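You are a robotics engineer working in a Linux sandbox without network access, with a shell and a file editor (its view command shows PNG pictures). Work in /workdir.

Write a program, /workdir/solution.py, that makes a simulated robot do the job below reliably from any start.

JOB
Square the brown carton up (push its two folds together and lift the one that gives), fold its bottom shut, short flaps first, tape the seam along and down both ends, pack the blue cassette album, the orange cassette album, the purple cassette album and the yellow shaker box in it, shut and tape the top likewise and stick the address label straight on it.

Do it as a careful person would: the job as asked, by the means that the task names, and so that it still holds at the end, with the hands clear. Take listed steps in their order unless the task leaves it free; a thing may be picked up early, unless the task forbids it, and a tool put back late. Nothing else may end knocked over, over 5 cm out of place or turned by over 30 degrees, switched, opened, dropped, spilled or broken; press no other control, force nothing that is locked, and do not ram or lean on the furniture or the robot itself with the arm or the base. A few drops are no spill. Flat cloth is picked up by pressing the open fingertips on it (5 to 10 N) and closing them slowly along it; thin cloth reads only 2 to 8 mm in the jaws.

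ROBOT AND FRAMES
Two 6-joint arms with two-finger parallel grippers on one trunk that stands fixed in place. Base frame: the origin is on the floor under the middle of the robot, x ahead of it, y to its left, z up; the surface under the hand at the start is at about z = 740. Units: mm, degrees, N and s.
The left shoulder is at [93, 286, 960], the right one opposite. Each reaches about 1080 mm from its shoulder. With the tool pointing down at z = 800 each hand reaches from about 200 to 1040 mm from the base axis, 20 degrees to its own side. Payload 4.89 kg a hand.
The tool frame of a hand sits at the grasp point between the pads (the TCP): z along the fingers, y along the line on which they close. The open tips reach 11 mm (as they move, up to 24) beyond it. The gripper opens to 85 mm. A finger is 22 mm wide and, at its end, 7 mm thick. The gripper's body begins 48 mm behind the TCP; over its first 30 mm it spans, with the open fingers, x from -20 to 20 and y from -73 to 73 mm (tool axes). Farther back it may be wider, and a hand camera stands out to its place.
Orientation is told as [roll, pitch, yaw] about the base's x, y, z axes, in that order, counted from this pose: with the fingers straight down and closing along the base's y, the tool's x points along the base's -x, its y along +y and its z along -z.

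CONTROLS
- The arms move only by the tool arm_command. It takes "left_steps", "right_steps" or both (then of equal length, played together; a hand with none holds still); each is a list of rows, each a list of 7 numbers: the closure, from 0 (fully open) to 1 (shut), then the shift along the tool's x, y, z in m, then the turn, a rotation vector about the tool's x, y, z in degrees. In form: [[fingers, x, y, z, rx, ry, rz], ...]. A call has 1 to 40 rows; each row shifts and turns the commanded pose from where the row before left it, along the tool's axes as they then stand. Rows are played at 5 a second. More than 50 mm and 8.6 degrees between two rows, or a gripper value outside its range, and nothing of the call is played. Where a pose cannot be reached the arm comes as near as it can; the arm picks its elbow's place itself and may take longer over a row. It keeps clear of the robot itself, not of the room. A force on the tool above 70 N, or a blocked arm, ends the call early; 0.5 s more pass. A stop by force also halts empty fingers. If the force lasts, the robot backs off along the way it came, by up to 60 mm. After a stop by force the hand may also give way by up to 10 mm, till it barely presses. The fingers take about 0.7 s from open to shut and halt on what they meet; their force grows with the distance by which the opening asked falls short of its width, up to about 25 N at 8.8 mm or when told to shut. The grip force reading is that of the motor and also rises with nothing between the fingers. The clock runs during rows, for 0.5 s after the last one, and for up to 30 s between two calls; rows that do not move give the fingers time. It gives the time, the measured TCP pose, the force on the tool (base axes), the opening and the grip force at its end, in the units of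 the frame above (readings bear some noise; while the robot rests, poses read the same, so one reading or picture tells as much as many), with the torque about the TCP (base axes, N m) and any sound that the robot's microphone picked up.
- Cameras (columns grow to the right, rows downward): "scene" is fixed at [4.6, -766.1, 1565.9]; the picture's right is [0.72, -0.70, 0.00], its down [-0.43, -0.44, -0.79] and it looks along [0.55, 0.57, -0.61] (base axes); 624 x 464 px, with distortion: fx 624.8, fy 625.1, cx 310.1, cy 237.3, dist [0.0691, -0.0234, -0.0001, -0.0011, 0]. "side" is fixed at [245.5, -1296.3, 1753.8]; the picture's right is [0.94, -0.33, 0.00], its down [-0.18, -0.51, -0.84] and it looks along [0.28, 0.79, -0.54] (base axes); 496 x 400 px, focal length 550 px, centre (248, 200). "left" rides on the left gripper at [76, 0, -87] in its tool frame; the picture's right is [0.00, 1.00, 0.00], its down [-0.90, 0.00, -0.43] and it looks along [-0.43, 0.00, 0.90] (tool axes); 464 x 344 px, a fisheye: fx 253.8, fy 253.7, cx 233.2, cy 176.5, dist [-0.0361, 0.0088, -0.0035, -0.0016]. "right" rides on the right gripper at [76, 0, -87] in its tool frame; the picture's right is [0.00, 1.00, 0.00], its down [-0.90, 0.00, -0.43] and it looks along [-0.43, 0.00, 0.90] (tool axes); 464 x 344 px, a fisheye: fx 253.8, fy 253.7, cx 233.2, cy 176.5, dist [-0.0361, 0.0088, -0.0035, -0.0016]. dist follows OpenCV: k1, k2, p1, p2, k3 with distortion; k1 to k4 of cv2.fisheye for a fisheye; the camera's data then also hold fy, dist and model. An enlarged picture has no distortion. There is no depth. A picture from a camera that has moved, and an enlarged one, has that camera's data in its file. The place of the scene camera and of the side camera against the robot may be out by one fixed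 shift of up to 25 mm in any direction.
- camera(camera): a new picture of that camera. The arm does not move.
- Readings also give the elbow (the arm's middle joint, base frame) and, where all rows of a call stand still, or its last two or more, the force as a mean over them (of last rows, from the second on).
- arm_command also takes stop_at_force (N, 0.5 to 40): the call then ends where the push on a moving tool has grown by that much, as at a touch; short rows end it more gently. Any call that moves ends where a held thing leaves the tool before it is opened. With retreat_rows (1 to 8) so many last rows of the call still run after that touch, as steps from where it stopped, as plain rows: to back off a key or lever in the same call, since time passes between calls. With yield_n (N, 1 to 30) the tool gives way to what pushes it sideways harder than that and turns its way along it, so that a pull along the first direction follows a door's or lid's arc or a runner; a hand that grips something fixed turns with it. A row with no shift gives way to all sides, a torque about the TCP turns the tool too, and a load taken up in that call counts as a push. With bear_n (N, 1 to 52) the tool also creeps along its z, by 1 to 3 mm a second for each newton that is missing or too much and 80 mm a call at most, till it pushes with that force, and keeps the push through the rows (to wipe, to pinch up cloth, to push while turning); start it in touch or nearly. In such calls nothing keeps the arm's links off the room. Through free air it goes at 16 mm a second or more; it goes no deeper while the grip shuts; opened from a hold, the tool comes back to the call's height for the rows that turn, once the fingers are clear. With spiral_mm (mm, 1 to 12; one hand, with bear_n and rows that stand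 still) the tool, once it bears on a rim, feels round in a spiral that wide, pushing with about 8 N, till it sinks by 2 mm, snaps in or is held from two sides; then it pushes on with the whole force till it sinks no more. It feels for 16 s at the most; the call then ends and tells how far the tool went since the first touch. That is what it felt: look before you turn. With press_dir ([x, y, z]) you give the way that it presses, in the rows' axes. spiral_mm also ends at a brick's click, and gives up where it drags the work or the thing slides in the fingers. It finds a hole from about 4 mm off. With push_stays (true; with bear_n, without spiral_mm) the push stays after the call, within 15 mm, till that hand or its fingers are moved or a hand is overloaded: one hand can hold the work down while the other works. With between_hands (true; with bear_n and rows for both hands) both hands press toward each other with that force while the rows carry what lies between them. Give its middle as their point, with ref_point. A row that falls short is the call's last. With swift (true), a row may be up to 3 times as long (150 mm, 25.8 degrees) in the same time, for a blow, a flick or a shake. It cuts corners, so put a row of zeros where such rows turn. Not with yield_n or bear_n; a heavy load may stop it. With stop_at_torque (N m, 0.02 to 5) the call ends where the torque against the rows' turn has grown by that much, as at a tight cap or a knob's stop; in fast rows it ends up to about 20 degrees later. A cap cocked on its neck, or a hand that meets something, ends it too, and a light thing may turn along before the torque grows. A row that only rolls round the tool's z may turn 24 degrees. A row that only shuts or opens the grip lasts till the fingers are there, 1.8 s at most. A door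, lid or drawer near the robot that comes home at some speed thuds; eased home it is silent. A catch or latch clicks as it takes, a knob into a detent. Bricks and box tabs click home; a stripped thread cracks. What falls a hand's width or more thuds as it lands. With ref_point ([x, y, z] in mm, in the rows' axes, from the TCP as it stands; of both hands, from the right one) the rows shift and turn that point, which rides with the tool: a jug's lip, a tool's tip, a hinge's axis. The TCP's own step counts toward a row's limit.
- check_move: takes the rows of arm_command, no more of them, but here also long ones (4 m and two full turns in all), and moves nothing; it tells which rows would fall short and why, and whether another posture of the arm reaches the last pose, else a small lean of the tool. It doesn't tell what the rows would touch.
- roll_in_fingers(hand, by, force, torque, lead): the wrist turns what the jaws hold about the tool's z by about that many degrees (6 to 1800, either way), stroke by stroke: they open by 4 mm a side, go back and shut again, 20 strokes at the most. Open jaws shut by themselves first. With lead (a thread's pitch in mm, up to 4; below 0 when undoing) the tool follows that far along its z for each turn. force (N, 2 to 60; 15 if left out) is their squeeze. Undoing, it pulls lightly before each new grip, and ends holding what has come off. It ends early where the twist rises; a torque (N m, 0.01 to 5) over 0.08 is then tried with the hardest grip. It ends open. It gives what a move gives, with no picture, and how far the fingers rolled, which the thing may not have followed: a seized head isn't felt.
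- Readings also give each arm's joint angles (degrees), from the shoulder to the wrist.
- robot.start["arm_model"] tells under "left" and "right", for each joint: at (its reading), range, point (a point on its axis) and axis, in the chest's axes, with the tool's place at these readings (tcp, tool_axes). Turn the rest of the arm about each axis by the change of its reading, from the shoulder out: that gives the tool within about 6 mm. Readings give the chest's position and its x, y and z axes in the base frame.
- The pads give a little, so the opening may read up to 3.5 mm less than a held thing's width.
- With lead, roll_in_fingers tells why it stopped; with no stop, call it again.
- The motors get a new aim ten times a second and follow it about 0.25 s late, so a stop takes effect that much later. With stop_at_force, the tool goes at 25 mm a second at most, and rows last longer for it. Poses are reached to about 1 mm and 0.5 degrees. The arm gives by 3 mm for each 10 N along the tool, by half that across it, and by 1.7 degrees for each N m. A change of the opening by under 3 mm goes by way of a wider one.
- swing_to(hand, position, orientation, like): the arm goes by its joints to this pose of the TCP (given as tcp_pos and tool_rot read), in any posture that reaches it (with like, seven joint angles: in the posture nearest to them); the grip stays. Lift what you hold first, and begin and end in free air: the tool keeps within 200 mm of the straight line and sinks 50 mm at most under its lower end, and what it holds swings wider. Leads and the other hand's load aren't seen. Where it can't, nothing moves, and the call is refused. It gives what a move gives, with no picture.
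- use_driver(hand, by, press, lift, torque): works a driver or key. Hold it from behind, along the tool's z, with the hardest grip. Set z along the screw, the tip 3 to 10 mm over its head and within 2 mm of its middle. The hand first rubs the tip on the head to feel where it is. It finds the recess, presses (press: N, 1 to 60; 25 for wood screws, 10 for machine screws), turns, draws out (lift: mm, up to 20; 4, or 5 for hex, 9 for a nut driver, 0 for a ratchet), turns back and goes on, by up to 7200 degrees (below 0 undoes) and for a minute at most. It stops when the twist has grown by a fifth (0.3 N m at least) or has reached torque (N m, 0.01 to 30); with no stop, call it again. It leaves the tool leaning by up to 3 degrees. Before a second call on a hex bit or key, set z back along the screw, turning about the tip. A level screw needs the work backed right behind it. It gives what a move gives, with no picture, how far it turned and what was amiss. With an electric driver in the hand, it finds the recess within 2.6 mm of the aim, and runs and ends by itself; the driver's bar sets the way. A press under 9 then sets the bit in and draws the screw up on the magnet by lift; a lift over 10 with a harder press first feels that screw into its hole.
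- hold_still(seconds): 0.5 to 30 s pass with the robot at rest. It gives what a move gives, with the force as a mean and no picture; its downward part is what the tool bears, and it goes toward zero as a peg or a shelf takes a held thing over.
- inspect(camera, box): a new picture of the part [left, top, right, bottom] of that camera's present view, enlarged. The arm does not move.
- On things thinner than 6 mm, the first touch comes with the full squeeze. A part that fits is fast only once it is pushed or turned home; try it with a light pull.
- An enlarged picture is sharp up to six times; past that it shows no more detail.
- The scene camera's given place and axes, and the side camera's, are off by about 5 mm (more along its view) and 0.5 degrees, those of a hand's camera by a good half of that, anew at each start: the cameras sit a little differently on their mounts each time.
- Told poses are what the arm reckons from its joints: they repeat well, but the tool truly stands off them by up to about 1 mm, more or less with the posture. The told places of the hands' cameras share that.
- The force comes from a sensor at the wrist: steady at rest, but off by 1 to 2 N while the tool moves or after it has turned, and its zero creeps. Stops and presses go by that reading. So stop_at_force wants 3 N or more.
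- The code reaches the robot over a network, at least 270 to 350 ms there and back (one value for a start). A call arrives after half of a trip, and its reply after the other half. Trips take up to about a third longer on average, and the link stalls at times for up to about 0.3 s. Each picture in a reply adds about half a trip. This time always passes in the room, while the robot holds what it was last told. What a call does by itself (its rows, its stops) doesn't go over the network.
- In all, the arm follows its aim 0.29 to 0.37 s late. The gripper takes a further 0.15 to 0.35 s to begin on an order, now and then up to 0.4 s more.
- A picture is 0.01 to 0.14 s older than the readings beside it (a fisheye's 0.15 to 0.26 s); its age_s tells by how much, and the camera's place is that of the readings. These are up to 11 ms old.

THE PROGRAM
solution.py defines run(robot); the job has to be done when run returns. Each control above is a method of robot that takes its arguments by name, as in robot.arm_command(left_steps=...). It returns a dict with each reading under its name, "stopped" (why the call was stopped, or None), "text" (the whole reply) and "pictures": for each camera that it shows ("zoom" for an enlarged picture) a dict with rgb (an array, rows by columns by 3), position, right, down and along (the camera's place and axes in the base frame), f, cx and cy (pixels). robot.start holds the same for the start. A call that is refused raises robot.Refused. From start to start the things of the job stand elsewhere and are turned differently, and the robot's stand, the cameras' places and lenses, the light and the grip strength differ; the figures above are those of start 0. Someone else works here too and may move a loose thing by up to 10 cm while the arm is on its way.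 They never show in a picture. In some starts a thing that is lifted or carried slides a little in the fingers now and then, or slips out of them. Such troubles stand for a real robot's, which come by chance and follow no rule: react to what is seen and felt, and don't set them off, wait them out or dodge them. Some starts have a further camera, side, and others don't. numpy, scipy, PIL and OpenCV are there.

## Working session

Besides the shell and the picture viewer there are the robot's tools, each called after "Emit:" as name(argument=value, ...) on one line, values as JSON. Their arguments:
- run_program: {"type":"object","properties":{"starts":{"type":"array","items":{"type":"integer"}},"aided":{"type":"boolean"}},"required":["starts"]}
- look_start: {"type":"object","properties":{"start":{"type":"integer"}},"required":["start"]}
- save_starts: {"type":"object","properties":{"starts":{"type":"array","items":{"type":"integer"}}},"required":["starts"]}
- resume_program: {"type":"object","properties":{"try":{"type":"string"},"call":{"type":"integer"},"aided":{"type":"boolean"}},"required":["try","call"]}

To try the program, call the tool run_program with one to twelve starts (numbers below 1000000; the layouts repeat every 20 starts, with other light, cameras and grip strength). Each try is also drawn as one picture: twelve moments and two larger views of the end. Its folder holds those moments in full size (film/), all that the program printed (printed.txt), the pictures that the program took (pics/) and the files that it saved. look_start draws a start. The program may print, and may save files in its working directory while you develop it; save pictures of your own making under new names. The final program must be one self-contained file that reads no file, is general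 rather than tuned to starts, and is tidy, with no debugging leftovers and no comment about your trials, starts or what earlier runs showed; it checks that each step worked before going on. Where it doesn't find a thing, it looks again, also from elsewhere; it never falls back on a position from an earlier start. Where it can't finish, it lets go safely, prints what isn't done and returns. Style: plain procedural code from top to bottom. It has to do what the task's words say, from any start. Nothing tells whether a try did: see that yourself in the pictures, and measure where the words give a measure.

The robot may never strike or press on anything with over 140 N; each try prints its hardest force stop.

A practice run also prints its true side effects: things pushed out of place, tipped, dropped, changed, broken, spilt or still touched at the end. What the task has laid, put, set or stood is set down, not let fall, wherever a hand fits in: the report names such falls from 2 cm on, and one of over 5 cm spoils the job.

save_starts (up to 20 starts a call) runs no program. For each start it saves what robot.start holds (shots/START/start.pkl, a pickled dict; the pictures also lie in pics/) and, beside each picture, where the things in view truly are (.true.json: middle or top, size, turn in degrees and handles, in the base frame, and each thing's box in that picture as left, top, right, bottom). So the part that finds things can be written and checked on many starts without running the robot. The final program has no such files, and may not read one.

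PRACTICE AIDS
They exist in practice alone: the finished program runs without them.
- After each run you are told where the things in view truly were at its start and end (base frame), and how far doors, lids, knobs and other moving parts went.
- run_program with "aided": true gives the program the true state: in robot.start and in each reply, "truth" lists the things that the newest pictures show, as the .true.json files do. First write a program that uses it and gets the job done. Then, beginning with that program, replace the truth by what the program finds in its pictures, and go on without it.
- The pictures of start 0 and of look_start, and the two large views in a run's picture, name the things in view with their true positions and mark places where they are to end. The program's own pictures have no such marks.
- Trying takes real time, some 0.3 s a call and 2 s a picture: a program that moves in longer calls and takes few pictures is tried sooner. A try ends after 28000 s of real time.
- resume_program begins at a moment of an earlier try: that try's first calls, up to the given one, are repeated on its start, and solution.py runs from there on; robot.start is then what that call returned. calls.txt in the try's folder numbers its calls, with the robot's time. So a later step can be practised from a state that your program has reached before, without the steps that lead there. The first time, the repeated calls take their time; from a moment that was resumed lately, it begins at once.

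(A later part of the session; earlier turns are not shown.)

```bash
cd /workdir; cat dev/src/1_*.py dev/src/2_*.py
```

```text
"""Builds, packs, tapes and labels a carton with two arms.

Units are mm, degrees and N, in the base frame. A hand's waypoint is (position, axes) or
(position, axes, closure), where None keeps the present value. The place of a thing is
(point, direction). For the carton, t runs along its seam toward the left arm and
w = Z x t runs across it toward the right arm.
"""
import re

import cv2
import numpy as np
from scipy.optimize import least_squares
from scipy.spatial.transform import Rotation

X, Y, Z = np.eye(3)
SIDE = {"left": 1, "right": -1}
DOWN = np.diag([-1.0, 1.0, -1.0])  # tool axes with the fingers straight down
BENCH = 740.0
CLEAR = BENCH + 320  # the fingers pass over everything at this height
SHOULDER = {hand: np.array([60.0, 420 * side, 960]) for hand, side in SIDE.items()}
REACH = 880  # of the wrist from the shoulder, with the elbow still bent
STATE = {}  # the robot, its last readings, what each hand was told and holds, and the camera corrections


class Slipped(RuntimeError):
    """What a hand held has left its fingers."""


# ---------------------------------------------------------------- geometry

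def vec(*values):
    return np.array(values, float)


def unit(v):
    return v / np.linalg.norm(v, axis=-1, keepdims=True)


def sin(degrees):
    return np.sin(np.radians(degrees))


def cos(degrees):
    return np.cos(np.radians(degrees))


def rot(axis, degrees):
    return Rotation.from_rotvec(unit(axis) * np.radians(degrees)).as_matrix()


def heading(yaw):
    return vec(cos(yaw), sin(yaw), 0)


def yaw_of(direction):
    return np.degrees(np.arctan2(direction[1], direction[0]))


def wrap(angle, period=360):
    return (angle + period / 2) % period - period / 2


def across(direction):
    return np.cross(Z, direction)


def at_height(point, z):
    return vec(point[0], point[1], z)


def frame(z, x=None, y=None):
    """Tool axes with the fingers along z and x (or y) as near as can be to the one given."""
    z = unit(z)
    y = unit(np.cross(z, x) if y is None else y - z * (y @ z))
    return np.column_stack([np.cross(y, z), y, z])


def lean(toward, degrees):
    """Tool axes with the fingers down, and wrist and camera leaning toward a direction."""
    return frame(-Z * cos(degrees) - unit(toward) * sin(degrees), x=toward)


def shifted(waypoint, by):
    return (waypoint[0] + by,) + waypoint[1:]


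def closure(gap):
    return 1 - gap / 85


def require(condition, trouble):
    if not condition:
        raise RuntimeError(trouble)


# ---------------------------------------------------------------- moving the arms

def call(control, **arguments):
    reply = getattr(STATE["robot"], control)(**arguments)
    if control != "camera":
        STATE["readings"] = reply
    STATE["heard"] += " ".join(re.findall(r"heard: (.*)", reply["text"])) + " "
    return reply


def pose(hand):
    readings = STATE["readings"]
    turn = Rotation.from_euler("xyz", readings[hand + "_tool_rot"], degrees=True)
    return vec(*readings[hand + "_tcp_pos"]), turn.as_matrix() @ DOWN


def force(hand):
    return vec(*STATE["readings"][hand + "_force"])


def opening(hand):
    return STATE["readings"][hand + "_opening"]


def aim(hand):
    """The pose that the hand was last told to take."""
    return STATE["aim"][hand]


def take_bearings(*hands):
    """Rows are relative, so small errors add up. Hands at rest in free air count on from their readings."""
    STATE["aim"].update({hand: pose(hand) for hand in hands})


def plan_rows(ways, mm, deg):
    """Cuts the hands' waypoints into equally many steps of at most mm and deg."""
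    steps = {hand: [aim(hand) + (STATE["grip"][hand],)] for hand in ways}
    for k in range(max(map(len, ways.values()))):
        legs, count = {}, 1
        for hand, way in ways.items():
            p, R, grip = steps[hand][-1]
            goal = way[min(k, len(way) - 1)]
            shift = np.zeros(3) if goal[0] is None else goal[0] - p
            turn = np.zeros(3) if goal[1] is None else Rotation.from_matrix(R.T @ goal[1]).as_rotvec()
            legs[hand] = p, R, shift, turn, goal[2] if len(goal) > 2 else grip
            length = max(np.linalg.norm(shift) / mm, np.degrees(np.linalg.norm(turn)) / deg)
            count = max(count, int(np.ceil(length - 1e-6)))
        for hand, (p, R, shift, turn, grip) in legs.items():
            for share in np.arange(1, count + 1) / count:
                steps[hand].append((p + shift * share, R @ Rotation.from_rotvec(turn * share).as_matrix(), grip))
    return steps


def row(a, b):
    shift = a[1].T @ (b[0] - a[0]) / 1000
    turn = np.degrees(Rotation.from_matrix(a[1].T @ b[1]).as_rotvec())
    return [float(v) for v in (b[2], *shift, *turn)]


def move(left=None, right=None, mm=30, deg=7, **options):
    """Moves the hands together through their waypoints. Tells whether stop_at_force ended it."""
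    ways = {hand: [way] if isinstance(way, tuple) else way
            for hand, way in (("left", left), ("right", right)) if way is not None}
    steps = plan_rows(ways, mm, deg)
    total = len(next(iter(steps.values()))) - 1
    for first in range(0, total, 40):
        last = min(first + 40, total)
        rows = {hand + "_steps": [row(s[i], s[i + 1]) for i in range(first, last)] for hand, s in steps.items()}
        reply = call("arm_command", **rows, **options)
        for hand, s in steps.items():
            STATE["aim"][hand] = pose(hand) if reply["stopped"] else s[last][:2]
            STATE["grip"][hand] = s[last][2]
        for hand, width in STATE["holding"].items():
            if opening(hand) < width / 2:
                del STATE["holding"][hand]
                raise Slipped(f"the {hand} hand lost what it held")
        parted = re.search(r"row (\d+) .*the held thing left", reply["stopped"] or "")
        if parted:
            # Fingers that only touched something have come off it: go on with the rest.
            rest = min(total, first + int(parted[1]) + 1)
            return move(**{hand: s[rest:] for hand, s in steps.items()}, mm=48, deg=8.5, **options)
        if reply["stopped"]:
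            require("as was asked" in reply["stopped"], reply["stopped"])
            return True
        if "out of reach" in reply["text"] or any(np.linalg.norm(pose(hand)[0] - aim(hand)[0]) > 25 for hand in steps):
            take_bearings(*steps)
            raise RuntimeError("an arm fell short of its aim")
    return False


def wrist(hand, p, R):
    """Where the wrist is, from the shoulder."""
    return p - 242 * R[:, 2] - SHOULDER[hand]


def tilt_and_yaw(hand, p, R):
    """Splits tool axes into a tilt and a yaw. Also tells how much farther the wrist could then turn."""
    axis = np.cross(-Z, R[:, 2])
    size = np.linalg.norm(axis)
    tilt = axis / max(size, 1e-9) * np.arctan2(size, -R[2, 2])
    reach = wrist(hand, p, R)[:2]
    middle = yaw_of(reach) + SIDE[hand] * np.degrees(np.arcsin(min(1, 127 / np.linalg.norm(reach))))
    turn = wrap(yaw_of(Rotation.from_rotvec(-tilt).as_matrix() @ R @ DOWN @ X) - middle)
    return tilt, middle + turn, 172 - abs(turn)


def travel(mm=45, deg=8.4, **ways):
    """Moves through free air. The wrist turns the way that it can, and corners are not cut."""
    routes = {}
    for hand, way in ways.items():
        p, R = aim(hand)
        routes[hand] = []
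        for goal in [way] if isinstance(way, tuple) else way:
            p2, R2 = p if goal[0] is None else goal[0], R if goal[1] is None else goal[1]
            (tilt, yaw, _), (tilt2, yaw2, _) = tilt_and_yaw(hand, p, R), tilt_and_yaw(hand, p2, R2)
            for share in (1 / 3, 2 / 3, 1, 1):
                tilted = Rotation.from_rotvec(tilt + (tilt2 - tilt) * share).as_matrix()
                axes = tilted @ rot(Z, yaw + (yaw2 - yaw) * share) @ DOWN
                routes[hand].append((p + (p2 - p) * share, axes) + goal[2:])
            p, R = p2, R2
    move(**routes, mm=mm, deg=deg)
    take_bearings(*ways)


def over(hand, goal, height):
    """The way to a waypoint that crosses at a given height or above."""
    start = aim(hand)[0]
    return [(at_height(start, max(start[2], height)), None),
            (at_height(goal[0], max(goal[0][2], height)),) + goal[1:], goal]


def aside(hand):
    """The way to where a hand waits, clear of the work and of the other arm."""
    return over(hand, (vec(520, 400 * SIDE[hand], CLEAR + 30), DOWN, 0), CLEAR)


def both(pairs):
    """Turns a list of {hand: waypoint} into {hand: list of waypoints}."""
    return {hand: [pair[hand] for pair in pairs] for hand in SIDE}


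def grip(**closures):
    move(**{hand: (None, None, value) for hand, value in closures.items()})


def take(width, *hands):
    """Shuts the hands. Tells whether each then holds something of about that width."""
    grip(**dict.fromkeys(hands, 1))
    held = all(abs(opening(hand) - width) < min(3.5, width / 2) for hand in hands)
    if held:
        STATE["holding"].update(dict.fromkeys(hands, width))
    return held


def let_go(gap, *hands):
    for hand in hands:
        STATE["holding"].pop(hand, None)
    grip(**dict.fromkeys(hands, closure(gap)))


def press(newtons, **zeros):
    """Lowers hands that are in touch, or nearly, till each bears that much more than its zero."""
    for _ in range(8):
        lacking = {hand: newtons - (force(hand) - zero)[2] for hand, zero in zeros.items()}
        if max(lacking.values()) < 0.2 * newtons:
            return
        move(**{hand: shifted(aim(hand), -Z * np.clip(lack / 4, 0, 2.5)) for hand, lack in lacking.items()})
    raise RuntimeError("the fingers found nothing to press on")


# ---------------------------------------------------------------- seeing with the hand cameras

CAMERA_PLACE = vec(76, 0, -87)
CAMERA_AXES = np.column_stack([Y, vec(-cos(25.5), 0, -sin(25.5)), vec(-sin(25.5), 0, cos(25.5))])
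# hue, tolerance of the hue, least saturation
COLOURS = {"brown": (32, 14, 0.25), "red": (3, 15, 0.3), "orange": (24, 10, 0.55),
           "yellow": (50, 11, 0.45), "blue": (218, 17, 0.38), "purple": (277, 28, 0.2)}


def viewpoint(hand, target, distance, yaw=0, slant=(0, 0)):
    """The waypoint from which a hand's camera sees a target, clear of the open fingers."""
    outward = unit(at_height(target - SHOULDER[hand], 0))
    for extra in np.arange(0, 1.2, 0.05):
        sight = unit(vec(slant[0], slant[1], -1) + outward * extra)
        right = heading(yaw + 90)
        right = unit(right - sight * (right @ sight))
        along = rot(right, -12) @ sight
        R = np.column_stack([right, np.cross(along, right), along]) @ CAMERA_AXES.T
        p = target - sight * distance - R @ CAMERA_PLACE
        if np.linalg.norm(wrist(hand, p, R)) < REACH:
            break
    return p, R, 0


def picture(hand):
    pic = dict(call("camera", camera=hand)["pictures"][hand], hand=hand)
    pic["axes"] = np.column_stack([pic["right"], pic["down"], pic["along"]])
    pic["smooth"] = cv2.GaussianBlur(np.float32(pic["rgb"]) / 255, (0, 0), 0.8)
    return pic


def look(**ways):
    """Goes to the viewpoints, lets the arms settle and takes a picture with each of these hands."""
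    travel(**ways)
    call("hold_still", seconds=0.5)
    take_bearings(*ways)
    return [picture(hand) for hand in ways]


def camera_pose(pic, mount=None):
    """Place and axes of a picture's camera, corrected for how it sits on its mount."""
    mount = STATE["mount"][pic["hand"]] if mount is None else mount
    turn = Rotation.from_rotvec(np.radians(mount[3:])).as_matrix()
    return pic["position"] + pic["axes"] @ mount[:3], pic["axes"] @ turn


def sample(pic, image, points):
    """An image's values at a grid of points, and which of these are in view beside the fingers."""
    place, axes = camera_pose(pic)
    x, y, z = np.moveaxis((points - place) @ axes, -1, 0)
    radius = np.hypot(x, y) + 1e-9
    angle = np.minimum(np.arctan2(radius, z), 1.3)
    scale = angle * np.polyval([*pic["dist"][::-1], 1], angle ** 2) / radius
    x, y = x * scale, y * scale
    u, v = np.float32(pic["cx"] + pic["f"] * x), np.float32(pic["cy"] + pic["fy"] * y)
    seen = (u > 2) & (u < image.shape[1] - 3) & (v > 2) & (angle < 1) & (y < np.where(abs(x) < 0.26, 0.5, 0.13))
    return cv2.remap(image, u, v, cv2.INTER_LINEAR), seen


def level_grid(middle, half, step):
    """A level square of points, with rows along x and columns along y."""
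    ticks = np.arange(-(half // step), half // step + 1) * step
    return middle + ticks[:, None, None] * X + ticks[None, :, None] * Y


def features(pic, height):
    """Sight lines (camera axes) and descriptors of the details in a picture, as seen from above."""
    place, axes = camera_pose(pic)
    grid = level_grid(place + axes[:, 2] * (height - place[2]) / axes[2, 2], 330, 0.8)
    image, _ = sample(pic, cv2.cvtColor(np.uint8(pic["rgb"]), cv2.COLOR_RGB2GRAY), grid)
    keys, descriptors = cv2.SIFT_create(contrastThreshold=0.02).detectAndCompute(image, None)
    require(len(keys) > 10, "a picture shows nothing")
    pixels = np.array([(key.pt[1] - 0.25, key.pt[0] - 0.25, 0) for key in keys])
    return unit((grid[0, 0] + pixels * 0.8 - place) @ axes), descriptors


def calibrate(pics):
    """Finds how both cameras sit on their mounts: sight lines to the same detail have to meet."""
    found = [features(pic, BENCH + 70) for pic in pics]
    matches = []
    for i in range(len(pics)):
        for j in range(i):
            for best, second in cv2.BFMatcher().knnMatch(found[i][1], found[j][1], k=2):
                if best.distance < 0.75 * second.distance:
                    matches.append((i, j, found[i][0][best.queryIdx], found[j][0][best.trainIdx]))
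    first, second, lines1, lines2 = map(np.array, zip(*matches))

    def misses(mounts):
        poses = [camera_pose(pic, mounts[:6] if pic["hand"] == "left" else mounts[6:]) for pic in pics]
        places, axes = map(np.array, zip(*poses))
        u, v = np.einsum("nij,nj->ni", axes[first], lines1), np.einsum("nij,nj->ni", axes[second], lines2)
        normal, base = np.cross(u, v), places[second] - places[first]
        size = np.linalg.norm(normal, axis=1) + 1e-9
        far1, far2 = ((np.cross(base, line) * normal).sum(1) / size ** 2 for line in (v, u))
        pixels = (base * normal).sum(1) / size / (np.hypot(far1, far2) + 1e-9) * pics[0]["f"]
        height = places[first, 2] + u[:, 2] * far1
        return pixels, (np.minimum(far1, far2) > 150) & (height > BENCH - 40) & (height < BENCH + 310)

    mounts, spread = np.zeros(12), np.tile([2.5, 2.5, 6, 0.25, 0.25, 0.25], 2)
    pixels, usable = misses(mounts)
    usable &= abs(pixels) < 8
    for scale in (2, 0.5):
        mounts = least_squares(lambda m: np.r_[misses(m)[0][usable], 0.4 * m / spread],
                               mounts, loss="cauchy", f_scale=scale).x
    STATE["mount"] = {"left": mounts[:6], "right": mounts[6:]}


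def likeness(pic, colour):
    """How well each pixel matches a colour, from 0 to 1."""
    if colour == "white":
        return pic["smooth"].min(2)
    hue, saturation, value = cv2.split(cv2.cvtColor(pic["smooth"], cv2.COLOR_RGB2HSV))
    middle, tolerance, least = COLOURS[colour]
    match = np.clip((tolerance - abs(wrap(hue - middle))) / 4, 0, 1) * np.clip((saturation - least) / 0.1, 0, 1)
    return np.float32(match * (np.clip(value / 0.1 - 0.5, 0, 1) if colour == "brown" else value))


def rectangle(length, width, middle=(0, 0, 0), sides=(X, Y, -X, -Y)):
    """An outline: rows of a point and its outward normal, in the thing's own axes."""
    half = vec(length, width, 0) / 2
    rows = []
    for normal in sides:
        count = int(np.clip(abs(half @ across(normal)) / 2, 12, 30))
        rows += [np.r_[middle + half * (normal + across(normal) * s), normal] for s in np.linspace(-0.88, 0.88, count)]
    return np.array(rows)


def circle(radius, middle):
    return np.array([np.r_[middle + heading(yaw) * radius, heading(yaw)] for yaw in range(0, 360, 8)])


def search(pics, colour, outline, around, reach, yaws):
    """The rough place at which an outline best encloses a colour, and a score from 0 to 1."""
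    step = 3
    radius = int(np.linalg.norm(outline[:, :2], axis=1).max() / step) + 5
    grid = level_grid(around, reach + radius * step, step)
    views = [sample(pic, likeness(pic, colour), grid) for pic in pics]
    like = sum(value * seen for value, seen in views) / np.maximum(sum(seen * 1 for _, seen in views), 1)
    like = cv2.GaussianBlur(np.float32(like), (0, 0), 0.8)
    outside = np.linalg.norm(grid - around, axis=2) > reach
    best = (-np.inf, around, X)
    for yaw in yaws:
        kernel = np.zeros((2 * radius + 1, 2 * radius + 1), np.float32)
        for offset in (-9, -5, 5, 9):
            points = (outline[:, :3] + offset * outline[:, 3:]) @ rot(Z, yaw).T
            cells = np.int32(np.round(points[:, :2] / step)) + radius
            np.add.at(kernel, tuple(cells.T), -np.sign(offset) / (2 * len(outline)))
        score = cv2.filter2D(like, -1, kernel, borderType=cv2.BORDER_CONSTANT) - outside
        cell = np.unravel_index(score.argmax(), score.shape)
        if score[cell] > best[0]:
            best = (score[cell], grid[cell], heading(yaw))
    return best[1:], best[0]


def fit(pics, outline, place):
    """Draws an outline onto the edges near it. Gives the place and the share that lies on an edge."""
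    point, yaw = place[0], yaw_of(place[1])
    points, normals = outline[:, :3], outline[:, 3:]
    effect = np.tile(np.column_stack([normals[:, :2], np.cross(points, normals)[:, 2]]), (len(pics), 1))
    for span in (7, 5, 4, 4):
        offsets = np.arange(-span, span + 0.1, 0.25)
        grid = point + (points[:, None] + offsets[:, None] * normals[:, None]) @ rot(Z, yaw).T
        views = [sample(pic, cv2.cvtColor(pic["smooth"], cv2.COLOR_RGB2Lab), grid) for pic in pics]
        colours = cv2.GaussianBlur(np.vstack([value for value, _ in views]), (13, 1), 2.5)
        seen = np.vstack([seen for _, seen in views]).all(1)
        strength = np.linalg.norm(np.gradient(colours, 0.25, axis=1), axis=2)
        edge, clear = offsets[strength.argmax(1)], seen & (strength.max(1) > 1)
        change = np.zeros(3)
        for scale in (span, span / 2, span / 4, span / 4):
            weight = clear / (1 + ((edge - effect @ change) / scale) ** 2)
            change = np.linalg.solve(effect.T * weight @ effect + np.diag([0.1, 0.1, 100]), effect.T * weight @ edge)
        point, yaw = point + rot(Z, yaw) @ vec(*change[:2], 0), yaw + np.degrees(change[2])
    on_edge = clear & (abs(edge - effect @ change) < 2.5)
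    return (point, heading(yaw)), on_edge.sum() / max(seen.sum(), 0.7 * len(outline))


def within(points, place, length, width):
    """Which points lie in a level rectangle."""
    offset = points - place[0]
    return (abs(offset @ place[1]) < length / 2) & (abs(offset @ across(place[1])) < width / 2)


def bare_bench(pics, grid, ring):
    """Which points of a grid have the colour that prevails in a ring of it, in enough pictures."""
    votes, views = 0, 0
    for pic in pics:
        rgb, seen = sample(pic, np.log(pic["smooth"] + 0.03), grid)
        if (seen & ring).sum() < 0.2 * ring.sum():
            continue
        tint = cv2.GaussianBlur(rgb @ vec(-0.7, -0.3, 1), (0, 0), 1)
        bench = seen & ring & (tint > np.percentile(tint[seen & ring], 60))
        tint -= np.median(tint[bench])
        light = rgb[..., 1] - np.median(rgb[bench, 1])
        votes = votes + (seen & (tint > -0.13) & (tint < 0.25) & (light > -0.8))
        views = views + seen
    return cv2.medianBlur(np.uint8(votes > 0.3 * views), 5) > 0
```

```bash
cd /workdir; cat dev/src/3_*.py dev/src/4_*.py dev/src/5_*.py
```

```text
# ---------------------------------------------------------------- finding the things

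LENGTH, WIDTH, WALL, FLAP, CARD = 230.0, 154.0, 96.0, 79.0, 3.6  # the carton, inside
FOLD = (LENGTH + WIDTH) / 2  # from the middle of the flat carton to each fold
TOP = rectangle(LENGTH + 2 * CARD, WIDTH + 2 * CARD)
TRAY = BENCH + 4
HUB = vec(129, 27.5, 25)  # middle of the roll's upper face; the gun's axes start in its handle, x to the head
HUB_RADIUS = 37.0
# colour, outline, its height, the angle after which it repeats
THINGS = {
    "flat carton": ("brown", np.vstack([rectangle(380, 254), rectangle(387, WALL, sides=(X, -X))]), BENCH + 8, 180),
    "opened carton": ("brown", rectangle(LENGTH, WALL + 2 * FLAP), BENCH + 142, 180),
    "open bottom": ("brown", TOP, BENCH + 254, 180),
    "shut bottom": ("brown", TOP, BENCH + 176, 180),
    "open top": ("brown", TOP, BENCH + 177, 180),
    "shut top": ("brown", TOP, BENCH + 100, 180),
    "blue album": ("blue", rectangle(112, 38), TRAY + 72, 180),
    "orange album": ("orange", rectangle(112, 38), TRAY + 72, 180),
    "purple album": ("purple", rectangle(112, 38), TRAY + 72, 180),
    "yellow shaker": ("yellow", rectangle(52, 52), TRAY + 68, 90),
    "label": ("white", rectangle(114, 76, sides=(Y, -X, -Y)), TRAY + 75, 360),
    "stuck label": ("white", rectangle(114, 76), BENCH + 100, 180),
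    "tape gun": ("red", np.vstack([rectangle(130, 23, (6, 0, -10)), circle(HUB_RADIUS, HUB - 17 * Z)]), TRAY + 46, 360),
}


def apart(a, b):
    return np.linalg.norm((a[0] - b[0])[:2])


def locate(pics, name, guess, reach=200, turn=180):
    """The place of a thing within reach and turn of a guess, or None if the pictures don't show it."""
    colour, outline, height, period = THINGS[name]
    turn = min(turn, period / 2)
    yaws = yaw_of(guess[1]) + np.arange(-turn, turn + 1, 3)
    place, score = search(pics, colour, outline, at_height(guess[0], height), reach, yaws)
    place, share = fit(pics, outline, place)
    return place if score > 0.12 and share > (0.55 if colour == "brown" else 0.75) else None


def find(hand, name, guess, distance, yaw=0, turn=180, height=CLEAR):
    """Looks for a thing, from higher up and from other sides if need be, till it is seen from close by."""
    others = [(0, (0.3, 0)), (170, (0, 0)), (120, (0.2, 0.4)), (120, (0.2, -0.4)), (280, (0.2, 0))]
    farther, slant = 0, (0, 0)
    for _ in range(9):
        view = viewpoint(hand, at_height(guess[0], THINGS[name][2]), distance + farther, yaw, slant)
        place = locate(look(**{hand: over(hand, view, height)}), name, guess, 200 + farther, turn)
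        if place and not farther and apart(place, guess) < 35:
            return place
        if place:
            guess, farther, slant = place, 0, (0, 0)
        elif others:
            farther, slant = others.pop(0)
        else:
            break
    raise RuntimeError(f"the {name} was not found")


def is_still_there(hand, name, place, before):
    """A last look from where the hand hovers, unless the thing was found at the same place before."""
    if before and apart(place, before) < 3:
        return True
    seen, share = fit([picture(hand)], THINGS[name][1], place)
    return share > (0.9 if "album" in name else 0.8) and apart(seen, place) < 4


def find_carton(hand, name, guess):
    """Finds the standing carton from above, with its length across the picture."""
    distance = 230 if name == "open bottom" else 270
    return find(hand, name, guess, distance, yaw_of(guess[1]) - 90 * SIDE[hand], height=THINGS[name][2] + 70)


def survey():
    """Looks over the bench from several sides. Gives the things' places and a map of the bare bench."""
    pics = look(**{hand: viewpoint(hand, vec(570, 260 * side, BENCH), 520) for hand, side in SIDE.items()})
    (middle, _), _ = search(pics, *THINGS["flat carton"][:2], vec(600, 0, BENCH + 8), 300, range(-135, -44, 5))
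    for yaw, ahead, inward in ((75, 0, 0), (20, 0, 0.5), (-20, 0.5, 0), (-70, 0.1, -0.1)):
        pics += look(**{hand: viewpoint(hand, middle + vec(50, 290 * side, 20), 350, yaw * side, (ahead, -inward * side))
                        for hand, side in SIDE.items()})
    calibrate(pics)
    guesses = {name: (middle + vec(50, 380, 0), X) for name, *_ in PACKING}
    guesses.update({"flat carton": (middle, -Y), "label": (middle + vec(-60, -300, 0), X),
                    "tape gun": (middle + vec(-70, -440, 0), X)})
    places = {name: locate(pics, name, guess, 330, 60 if name == "label" else 180) or guess
              for name, guess in guesses.items()}
    return places, map_bench(pics, places)


def map_bench(pics, places):
    """A grid over the bench, the room around each of its points, and the x of the bench's near edge."""
    carton = places["flat carton"]
    grid = level_grid(carton[0], 450, 2)
    covered = within(grid, carton, 396, 280)
    free = bare_bench(pics, grid, within(grid, carton, 500, 340) & ~within(grid, carton, 410, 280)) | covered
    free = cv2.morphologyEx(np.uint8(free), cv2.MORPH_CLOSE, np.ones((5, 5), np.uint8))
    free[within(grid, places["label"], 150, 130) | within(grid, places["blue album"], 150, 50)] = 0
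    free = cv2.morphologyEx(free, cv2.MORPH_OPEN, np.ones((15, 15), np.uint8))
    edge = np.argmax(free[:, covered.any(0)].mean(1) > 0.8)
    free[:edge + 6] = 1
    inside, outside = (cv2.distanceTransform(area, cv2.DIST_L2, 5) for area in (free, 1 - free))
    return grid, 2 * (inside - outside) - (2.0 * free - 1), grid[edge, 0, 0]


def room(bench, points):
    """The least distance from each row of points to anything that stands on the bench."""
    grid, distances, _ = bench
    cells = np.clip(np.int32(np.round((points - grid[0, 0])[..., :2] / 2)), 0, len(grid) - 1)
    return distances[cells[..., 0], cells[..., 1]].min(-1)


# ---------------------------------------------------------------- squaring the carton up

SPRUNG = 62  # the angle to which the opened carton springs back


def roomy_place(carton, label, bench):
    """The nearest place for the flat carton at which the fingers fit in beside both folds."""
    middles = level_grid(carton[0], 102, 3).reshape(-1, 1, 3)
    card = np.vstack([rectangle(382, 290, sides=(X, -X)), rectangle(386, 280, sides=(Y, -Y))])[:, :3]
    fingers = rectangle(2 * FOLD + 44, 70, (4, 0, 0), (X, -X))[:, :3]
    feeder = label[0] + rectangle(52, 120)[:, :3] @ rot(Z, yaw_of(label[1])).T
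    yaw, ahead = yaw_of(carton[1]), middles[:, 0, 0]
    best = (-np.inf, carton)
    for turn in range(-24, 25, 2):
        axes = rot(Z, yaw + turn)
        for_card = np.minimum(room(bench, middles + card @ axes.T),
                              room(bench, (middles + carton[0]) / 2 + card @ rot(Z, yaw + turn / 2).T) + 3)
        to_feeder = abs((feeder - middles) @ axes - X * (FOLD + 12))[..., :2] - vec(20, 62)
        for_hands = np.minimum(room(bench, middles + fingers @ axes.T), to_feeder.max(2).min(1))
        effort = 0.03 * np.linalg.norm(middles[:, 0] - carton[0], axis=1) + 0.04 * abs(turn)
        awkward = 0.04 * np.maximum(0, 510 - ahead) + max(0, abs(yaw + turn + 93) - 18) + 100 * (ahead < bench[2] + 85)
        for hand, offset in (("left", -68), ("right", 166)):  # the wrists, when the tube is taken by its flaps
            from_shoulder = middles[:, 0] + axes @ vec(offset, -310, 0) - SHOULDER[hand]
            awkward += 0.3 * np.maximum(0, 300 - np.linalg.norm(from_shoulder[:, :2], axis=1))
        score = np.minimum(for_hands, 9) + 2 * np.minimum(for_card, 2) - effort - 1.5 * (effort > 0) - awkward
        if score.max() > best[0]:
            best = (score.max(), (middles[score.argmax(), 0], axes[:, 0]))
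    return best[1]


def find_flat(guess):
    """Looks down on both folds of the flat carton."""
    views = {hand: over(hand, viewpoint(hand, guess[0] - guess[1] * 170 * side, 290), BENCH + 150)
             for hand, side in SIDE.items()}
    place = locate(look(**views), "flat carton", guess)
    if place:
        return place
    travel(right=aside("right"))
    return find("left", "flat carton", guess, 380)


def slide_flat(carton, goal):
    """Slides the flat carton over the bench under the fingertips of both hands."""
    def hands(place, heights):
        return {hand: (at_height(place[0] - place[1] * 120 * side, heights[hand]), lean(-place[1] * side, 0), 0)
                for hand, side in SIDE.items()}

    travel(**{hand: over(hand, way, BENCH + 150) for hand, way in hands(carton, dict.fromkeys(SIDE, BENCH + 45)).items()})
    move(**hands(carton, dict.fromkeys(SIDE, BENCH + 33)), mm=4)
    zeros = {hand: force(hand) for hand in SIDE}
    move(**hands(carton, dict.fromkeys(SIDE, BENCH + 20)), mm=5)
    press(10, **zeros)
    move(**hands(goal, {hand: aim(hand)[0][2] for hand in SIDE}), mm=6, deg=2)
    move(**hands(goal, dict.fromkeys(SIDE, BENCH + 60)), mm=20)


def fold_hands(carton, angle, squeeze):
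    """The fingers at both folds when the carton has opened by an angle.

    The right fold rises first. Past 45 degrees the left one rises too, so that the carton
    stands on one edge as a diamond and can be opened beyond square.
    """
    middle, e = at_height(carton[0], BENCH), carton[1]
    short = np.interp(angle, [0, 45, 90, 140], [0, 45, 55, 78])
    long = angle - short
    middle = middle + e * 30 * min(angle - 2, 45) / 45
    half = FOLD - squeeze / 2 + CARD * sin(short)
    left = middle - e * (half - LENGTH * (1 - cos(long))) + Z * (4.5 + LENGTH * sin(long))
    right = middle + e * (half - WIDTH * (1 - cos(short))) + Z * (3.1 + WIDTH * sin(short))
    tilt_left, tilt_right = rot(across(e), -np.clip(short - 55, 0, 30)), rot(across(e), np.clip(long - 52, 0, 30))
    return {"left": (left + tilt_left @ (18 * Z - 11 * e), tilt_left @ lean(-e, 0), closure(50)),
            "right": (right + tilt_right @ (14 * Z + 11 * e), tilt_right @ lean(e, 0), closure(50))}


def open_carton(carton):
    """Pushes the folds together and lifts the one that gives. False if the folds were not felt."""
    e = carton[1]
    # The left fingers come down aslant, which takes less room beside a tray's rim.
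    beside, aslant = fold_hands(carton, 2, -8), lean(-e, -35)
    corner = at_height(carton[0], BENCH + 4) - e * (FOLD + 7)
    beside["left"] = (corner - aslant @ vec(-11, 0, 21.5), aslant, closure(50))
    travel(**{hand: over(hand, shifted(way, Z * 25), BENCH + 150) for hand, way in beside.items()})
    blocked = move(**beside, mm=4, stop_at_force=8)
    zero = force("right") - force("left")
    if not blocked:
        carton = shifted(carton, e * 4)
        move(left=[shifted(beside["left"], e * 8), fold_hands(carton, 2, 0)["left"]], mm=3, deg=5)
        move(**fold_hands(carton, 2, 20), mm=3)
    if blocked or (force("right") - force("left") - zero) @ e < 30:
        move(**{hand: [(at_height(way[0], aim(hand)[0][2] + rise), None) for rise in (1, 130)]
                for hand, way in (beside if blocked else fold_hands(carton, 2, 0)).items()})
        return False
    stages = [(4, 20), (7, 18), (10, 15), (15, 12), (20, 9), (30, 7), (40, 5), (45, 5)]
    stages += [(angle, 3) for angle in (*range(50, 136, 5), 135, 135, 135, *range(130, 64, -5))]
    move(**both([fold_hands(carton, *stage) for stage in stages]), mm=10)
    move(**{hand: shifted(aim(hand), -e * 35 * side) for hand, side in SIDE.items()}, mm=5)
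    return True


def square_up(places, bench):
    """Opens the flat carton into a tube that lies on its side. Gives the place of its upper wall."""
    carton, slides = places["flat carton"], 0
    for _ in range(8):
        carton = find_flat(carton)
        goal = roomy_place(carton, places["label"], bench)
        if slides < 2 and apart(goal, carton) + 130 * np.linalg.norm(goal[1] - carton[1]) > 4:
            slide_flat(carton, goal)
            carton, slides = goal, slides + 1
            continue
        slides = 0
        if open_carton(carton):
            view = viewpoint("left", at_height(carton[0], BENCH + WIDTH), 290, yaw_of(carton[1]) + 90)
            pics = look(left=over("left", view, CLEAR), right=aside("right"))
            if not locate(pics, "flat carton", carton, 80, 20):
                return locate(pics[:1], "opened carton", carton, 80, 20) or find("left", "opened carton", carton, 290, turn=40)
    raise RuntimeError("the carton would not open")


def work_place(bench):
    """Where the carton is to stand: aslant between the arms, as far from the other things as can be."""
    x = np.clip(bench[2] + 200, 550, 630)
    spots = np.array([[vec(x, y, BENCH)] for y in np.arange(0, 71 + (x - 550) / 4, 10)])
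    sides = np.array([vec(ahead, 150 * side, 0) for ahead in range(-100, 81, 20) for side in (-1, 1)])
    score = np.minimum(room(bench, spots + sides), 80) - 0.1 * abs(spots[:, 0, 1] - 40)
    return spots[score.argmax(), 0], heading(152)


def pinch_flaps():
    require(take(CARD, *SIDE), "the short flaps are not in the fingers")


def release_flaps():
    let_go(34, *SIDE)
    move(**{hand: shifted(aim(hand), Z * 80) for hand in SIDE})


def stand_up(opened, spot):
    """Takes the tube by its short bottom flaps, stands it bottom up and sets its creases square."""
    e = opened[1]
    tilt = np.interp(spot[0], [510, 600], [28, 50])

    def hands(middle, turn, angle, grip_at=()):
        wall = -Y * cos(angle) + Z * sin(angle)
        R = frame(X * sin(tilt) - wall * cos(tilt), x=-X)
        return {hand: (middle + turn @ (Y * side * (LENGTH + CARD) / 2 - wall * 5 - X * 115), turn @ R) + grip_at
                for hand, side in SIDE.items()}

    middle = at_height(opened[0], BENCH + 73) - e * WIDTH / 2 * cos(SPRUNG)
    at_flaps = hands(middle, rot(Z, yaw_of(e) + 90), 76, (0.4,))
    travel(**{hand: over(hand, shifted(way, -way[1][:, 2] * 78), BENCH + 230) for hand, way in at_flaps.items()})
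    move(**at_flaps, mm=20)
    pinch_flaps()
    lifted, upright = at_height(spot, BENCH + 175), rot(Y, 90)
    move(**hands(at_height(middle, BENCH + 135), rot(Z, yaw_of(e) + 90), 76), mm=15)
    move(**both([hands(lifted, rot(Y, pitch), 90) for pitch in range(0, 91, 10)]), mm=25, deg=6)
    move(**both([hands(lifted, upright, angle) for angle in (120, 140, 155, 155, 155, 140, 120, 90)]), deg=6)
    move(**hands(at_height(spot, BENCH + 128), upright, 90), mm=10)
    release_flaps()
    return spot, Y


def carry_by_flaps(carton, goal, rim):
    """Lifts the standing, open carton by its short flaps and sets it down at another place."""
    def hands(share, height, closed):
        middle = at_height(carton[0] + (goal[0] - carton[0]) * share, rim + height)
        t = rot(Z, wrap(yaw_of(goal[1]) - yaw_of(carton[1])) * share) @ carton[1]
        return {hand: (middle + t * side * (LENGTH + CARD) / 2, frame(-Z, y=t), closed) for hand, side in SIDE.items()}

    travel(**{hand: over(hand, way, rim + 65) for hand, way in hands(0, 45, 0.5).items()})
    move(**hands(0, -9, 0.5), mm=15)
    pinch_flaps()
    move(**both([hands(share, 16, 1) for share in np.linspace(0, 1, 9)]), mm=20)
    move(**hands(1, -9, 1), mm=8)
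    release_flaps()


# ---------------------------------------------------------------- folding the flaps

# The part of the fingers that touches: its middle and its corners, in the tool's axes.
SHUT_TIPS = (vec(0, 0, 24.5), [vec(x, y * half, z) for x in (-11, 11) for y in (-1, 1) for half, z in ((6.5, 0), (13, -6))])
OPEN_TIPS = (vec(0, 0, 11), [vec(x, y, 0) for x in (-11, 11) for y in (-3.25, 3.25)])


def on_flap(hinge, out, R, tips):
    """Makes waypoints that put the tips on the outside of a flap, at a fold angle and a radius."""
    def waypoint(angle, radius, lift=0):
        along, normal = Z * cos(angle) - out * sin(angle), Z * sin(angle) + out * cos(angle)
        stand_off = CARD / 2 + lift - min(normal @ R @ corner for corner in tips[1])
        return hinge + along * radius + normal * stand_off - R @ tips[0], R, int(tips is SHUT_TIPS)
    return waypoint


def hold_down(waypoint, newtons):
    """Presses the left fingers onto a surface that they just touch at the waypoint."""
    move(left=[shifted(waypoint, Z * 12)] * 2, mm=8)
    zero = force("left")
    move(left=shifted(waypoint, -Z * newtons / 4), mm=5)
    press(newtons, left=zero)


def hold_seam(carton):
    """Lifts the left hand and brings it down astride the seam, a finger on each long flap."""
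    middle, t = carton
    w = across(t)
    astride = on_flap(middle + t * 72 - Z * CARD / 2, t, lean(t, 25), OPEN_TIPS)
    travel(left=[shifted(aim("left"), Z * 75 - w * 25), shifted(astride(90, 0, 75), t * 20 - w * 40), astride(90, 0, 60)])
    move(left=astride(90, 0, 52), mm=3)
    zero = force("left")
    move(left=astride(90, 0, -7), mm=12)
    press(14, left=zero)


def fold_flaps(carton):
    """Folds the short flaps in, then the long ones, and leaves the left hand holding these down."""
    middle, t = carton[0] - Z * FLAP, carton[1]
    w = across(t)

    # The open right hand folds its short flap with one finger and ends with a finger on each.
    R = lean(w, 15)
    one_tip = (OPEN_TIPS[0] - Y * 45.75 * np.sign(R[:, 1] @ t), OPEN_TIPS[1])
    far = on_flap(middle - t * 116.8 - Z * 4 + w * 22, -t, R, one_tip)
    near = on_flap(middle + t * 116.8 - Z * 4 + w * 26, t, lean(t, 40), SHUT_TIPS)
    above = carton[0][2] + 70
    travel(right=over("right", far(0, 100, 20), above), left=over("left", near(0, 100, 20), above))
    move(right=[far(0, 60, 18)] + [far(*at) for at in ((0, 60), (20, 59), (40, 58), (55, 58), (60, 62), (62, 64),
                                                       (75, 70), (85, 73), (92, 74.3))],
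         left=[near(0, 55, 18)] + [near(*at) for at in ((0, 55), (20, 54), (40, 52), (55, 50), (75, 47), (95, 44))], mm=12)

    first = on_flap(middle - w * 78.8, -w, lean(-w, 32), OPEN_TIPS)
    start = aim("left")[0]
    travel(left=[(start + Z * 60 + t * 50, None), (start + Z * 120 + t * 70 - w * 110, lean(t - w, 30)),
                 first(0, 108, 25), first(0, 68, 15)])
    sweep = [(0, 68), (15, 65), (30, 62), (45, 59), (60, 57), (75, 54), (90, 52), (90, 52, -5)]
    move(left=[first(*at) for at in sweep], mm=12)

    second = on_flap(middle + w * 78.8 - t * 40, w, lean(w, 25), OPEN_TIPS)
    travel(right=[shifted(aim("right"), -R[:, 2] * 115), second(0, 108, 20), second(0, 68, 15)])
    move(right=[second(*at) for at in sweep], mm=12)
    hold_seam((middle + Z * CARD / 2, t))
    move(right=shifted(aim("right"), -aim("right")[1][:, 2] * 120))


def bring_to(spot, name, guess):
    """Finds the open carton and, if it stands off the work place, carries it there."""
    for _ in range(3):
        travel(right=aside("right"))
        carton = find_carton("left", name, guess)
        if apart(carton, spot) < 20 and carton[1] @ spot[1] > cos(5):
            return carton
        carry_by_flaps(carton, spot, THINGS[name][2])
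        guess = spot
    raise RuntimeError("the carton does not stay at the work place")


def shut(end, spot, guess):
    """Shuts the carton's bottom or top, whichever is up. Gives the place of the shut face."""
    carton = bring_to(spot, "open " + end, guess)
    fold_flaps(carton)
    return find_carton("right", "shut " + end, carton)
```

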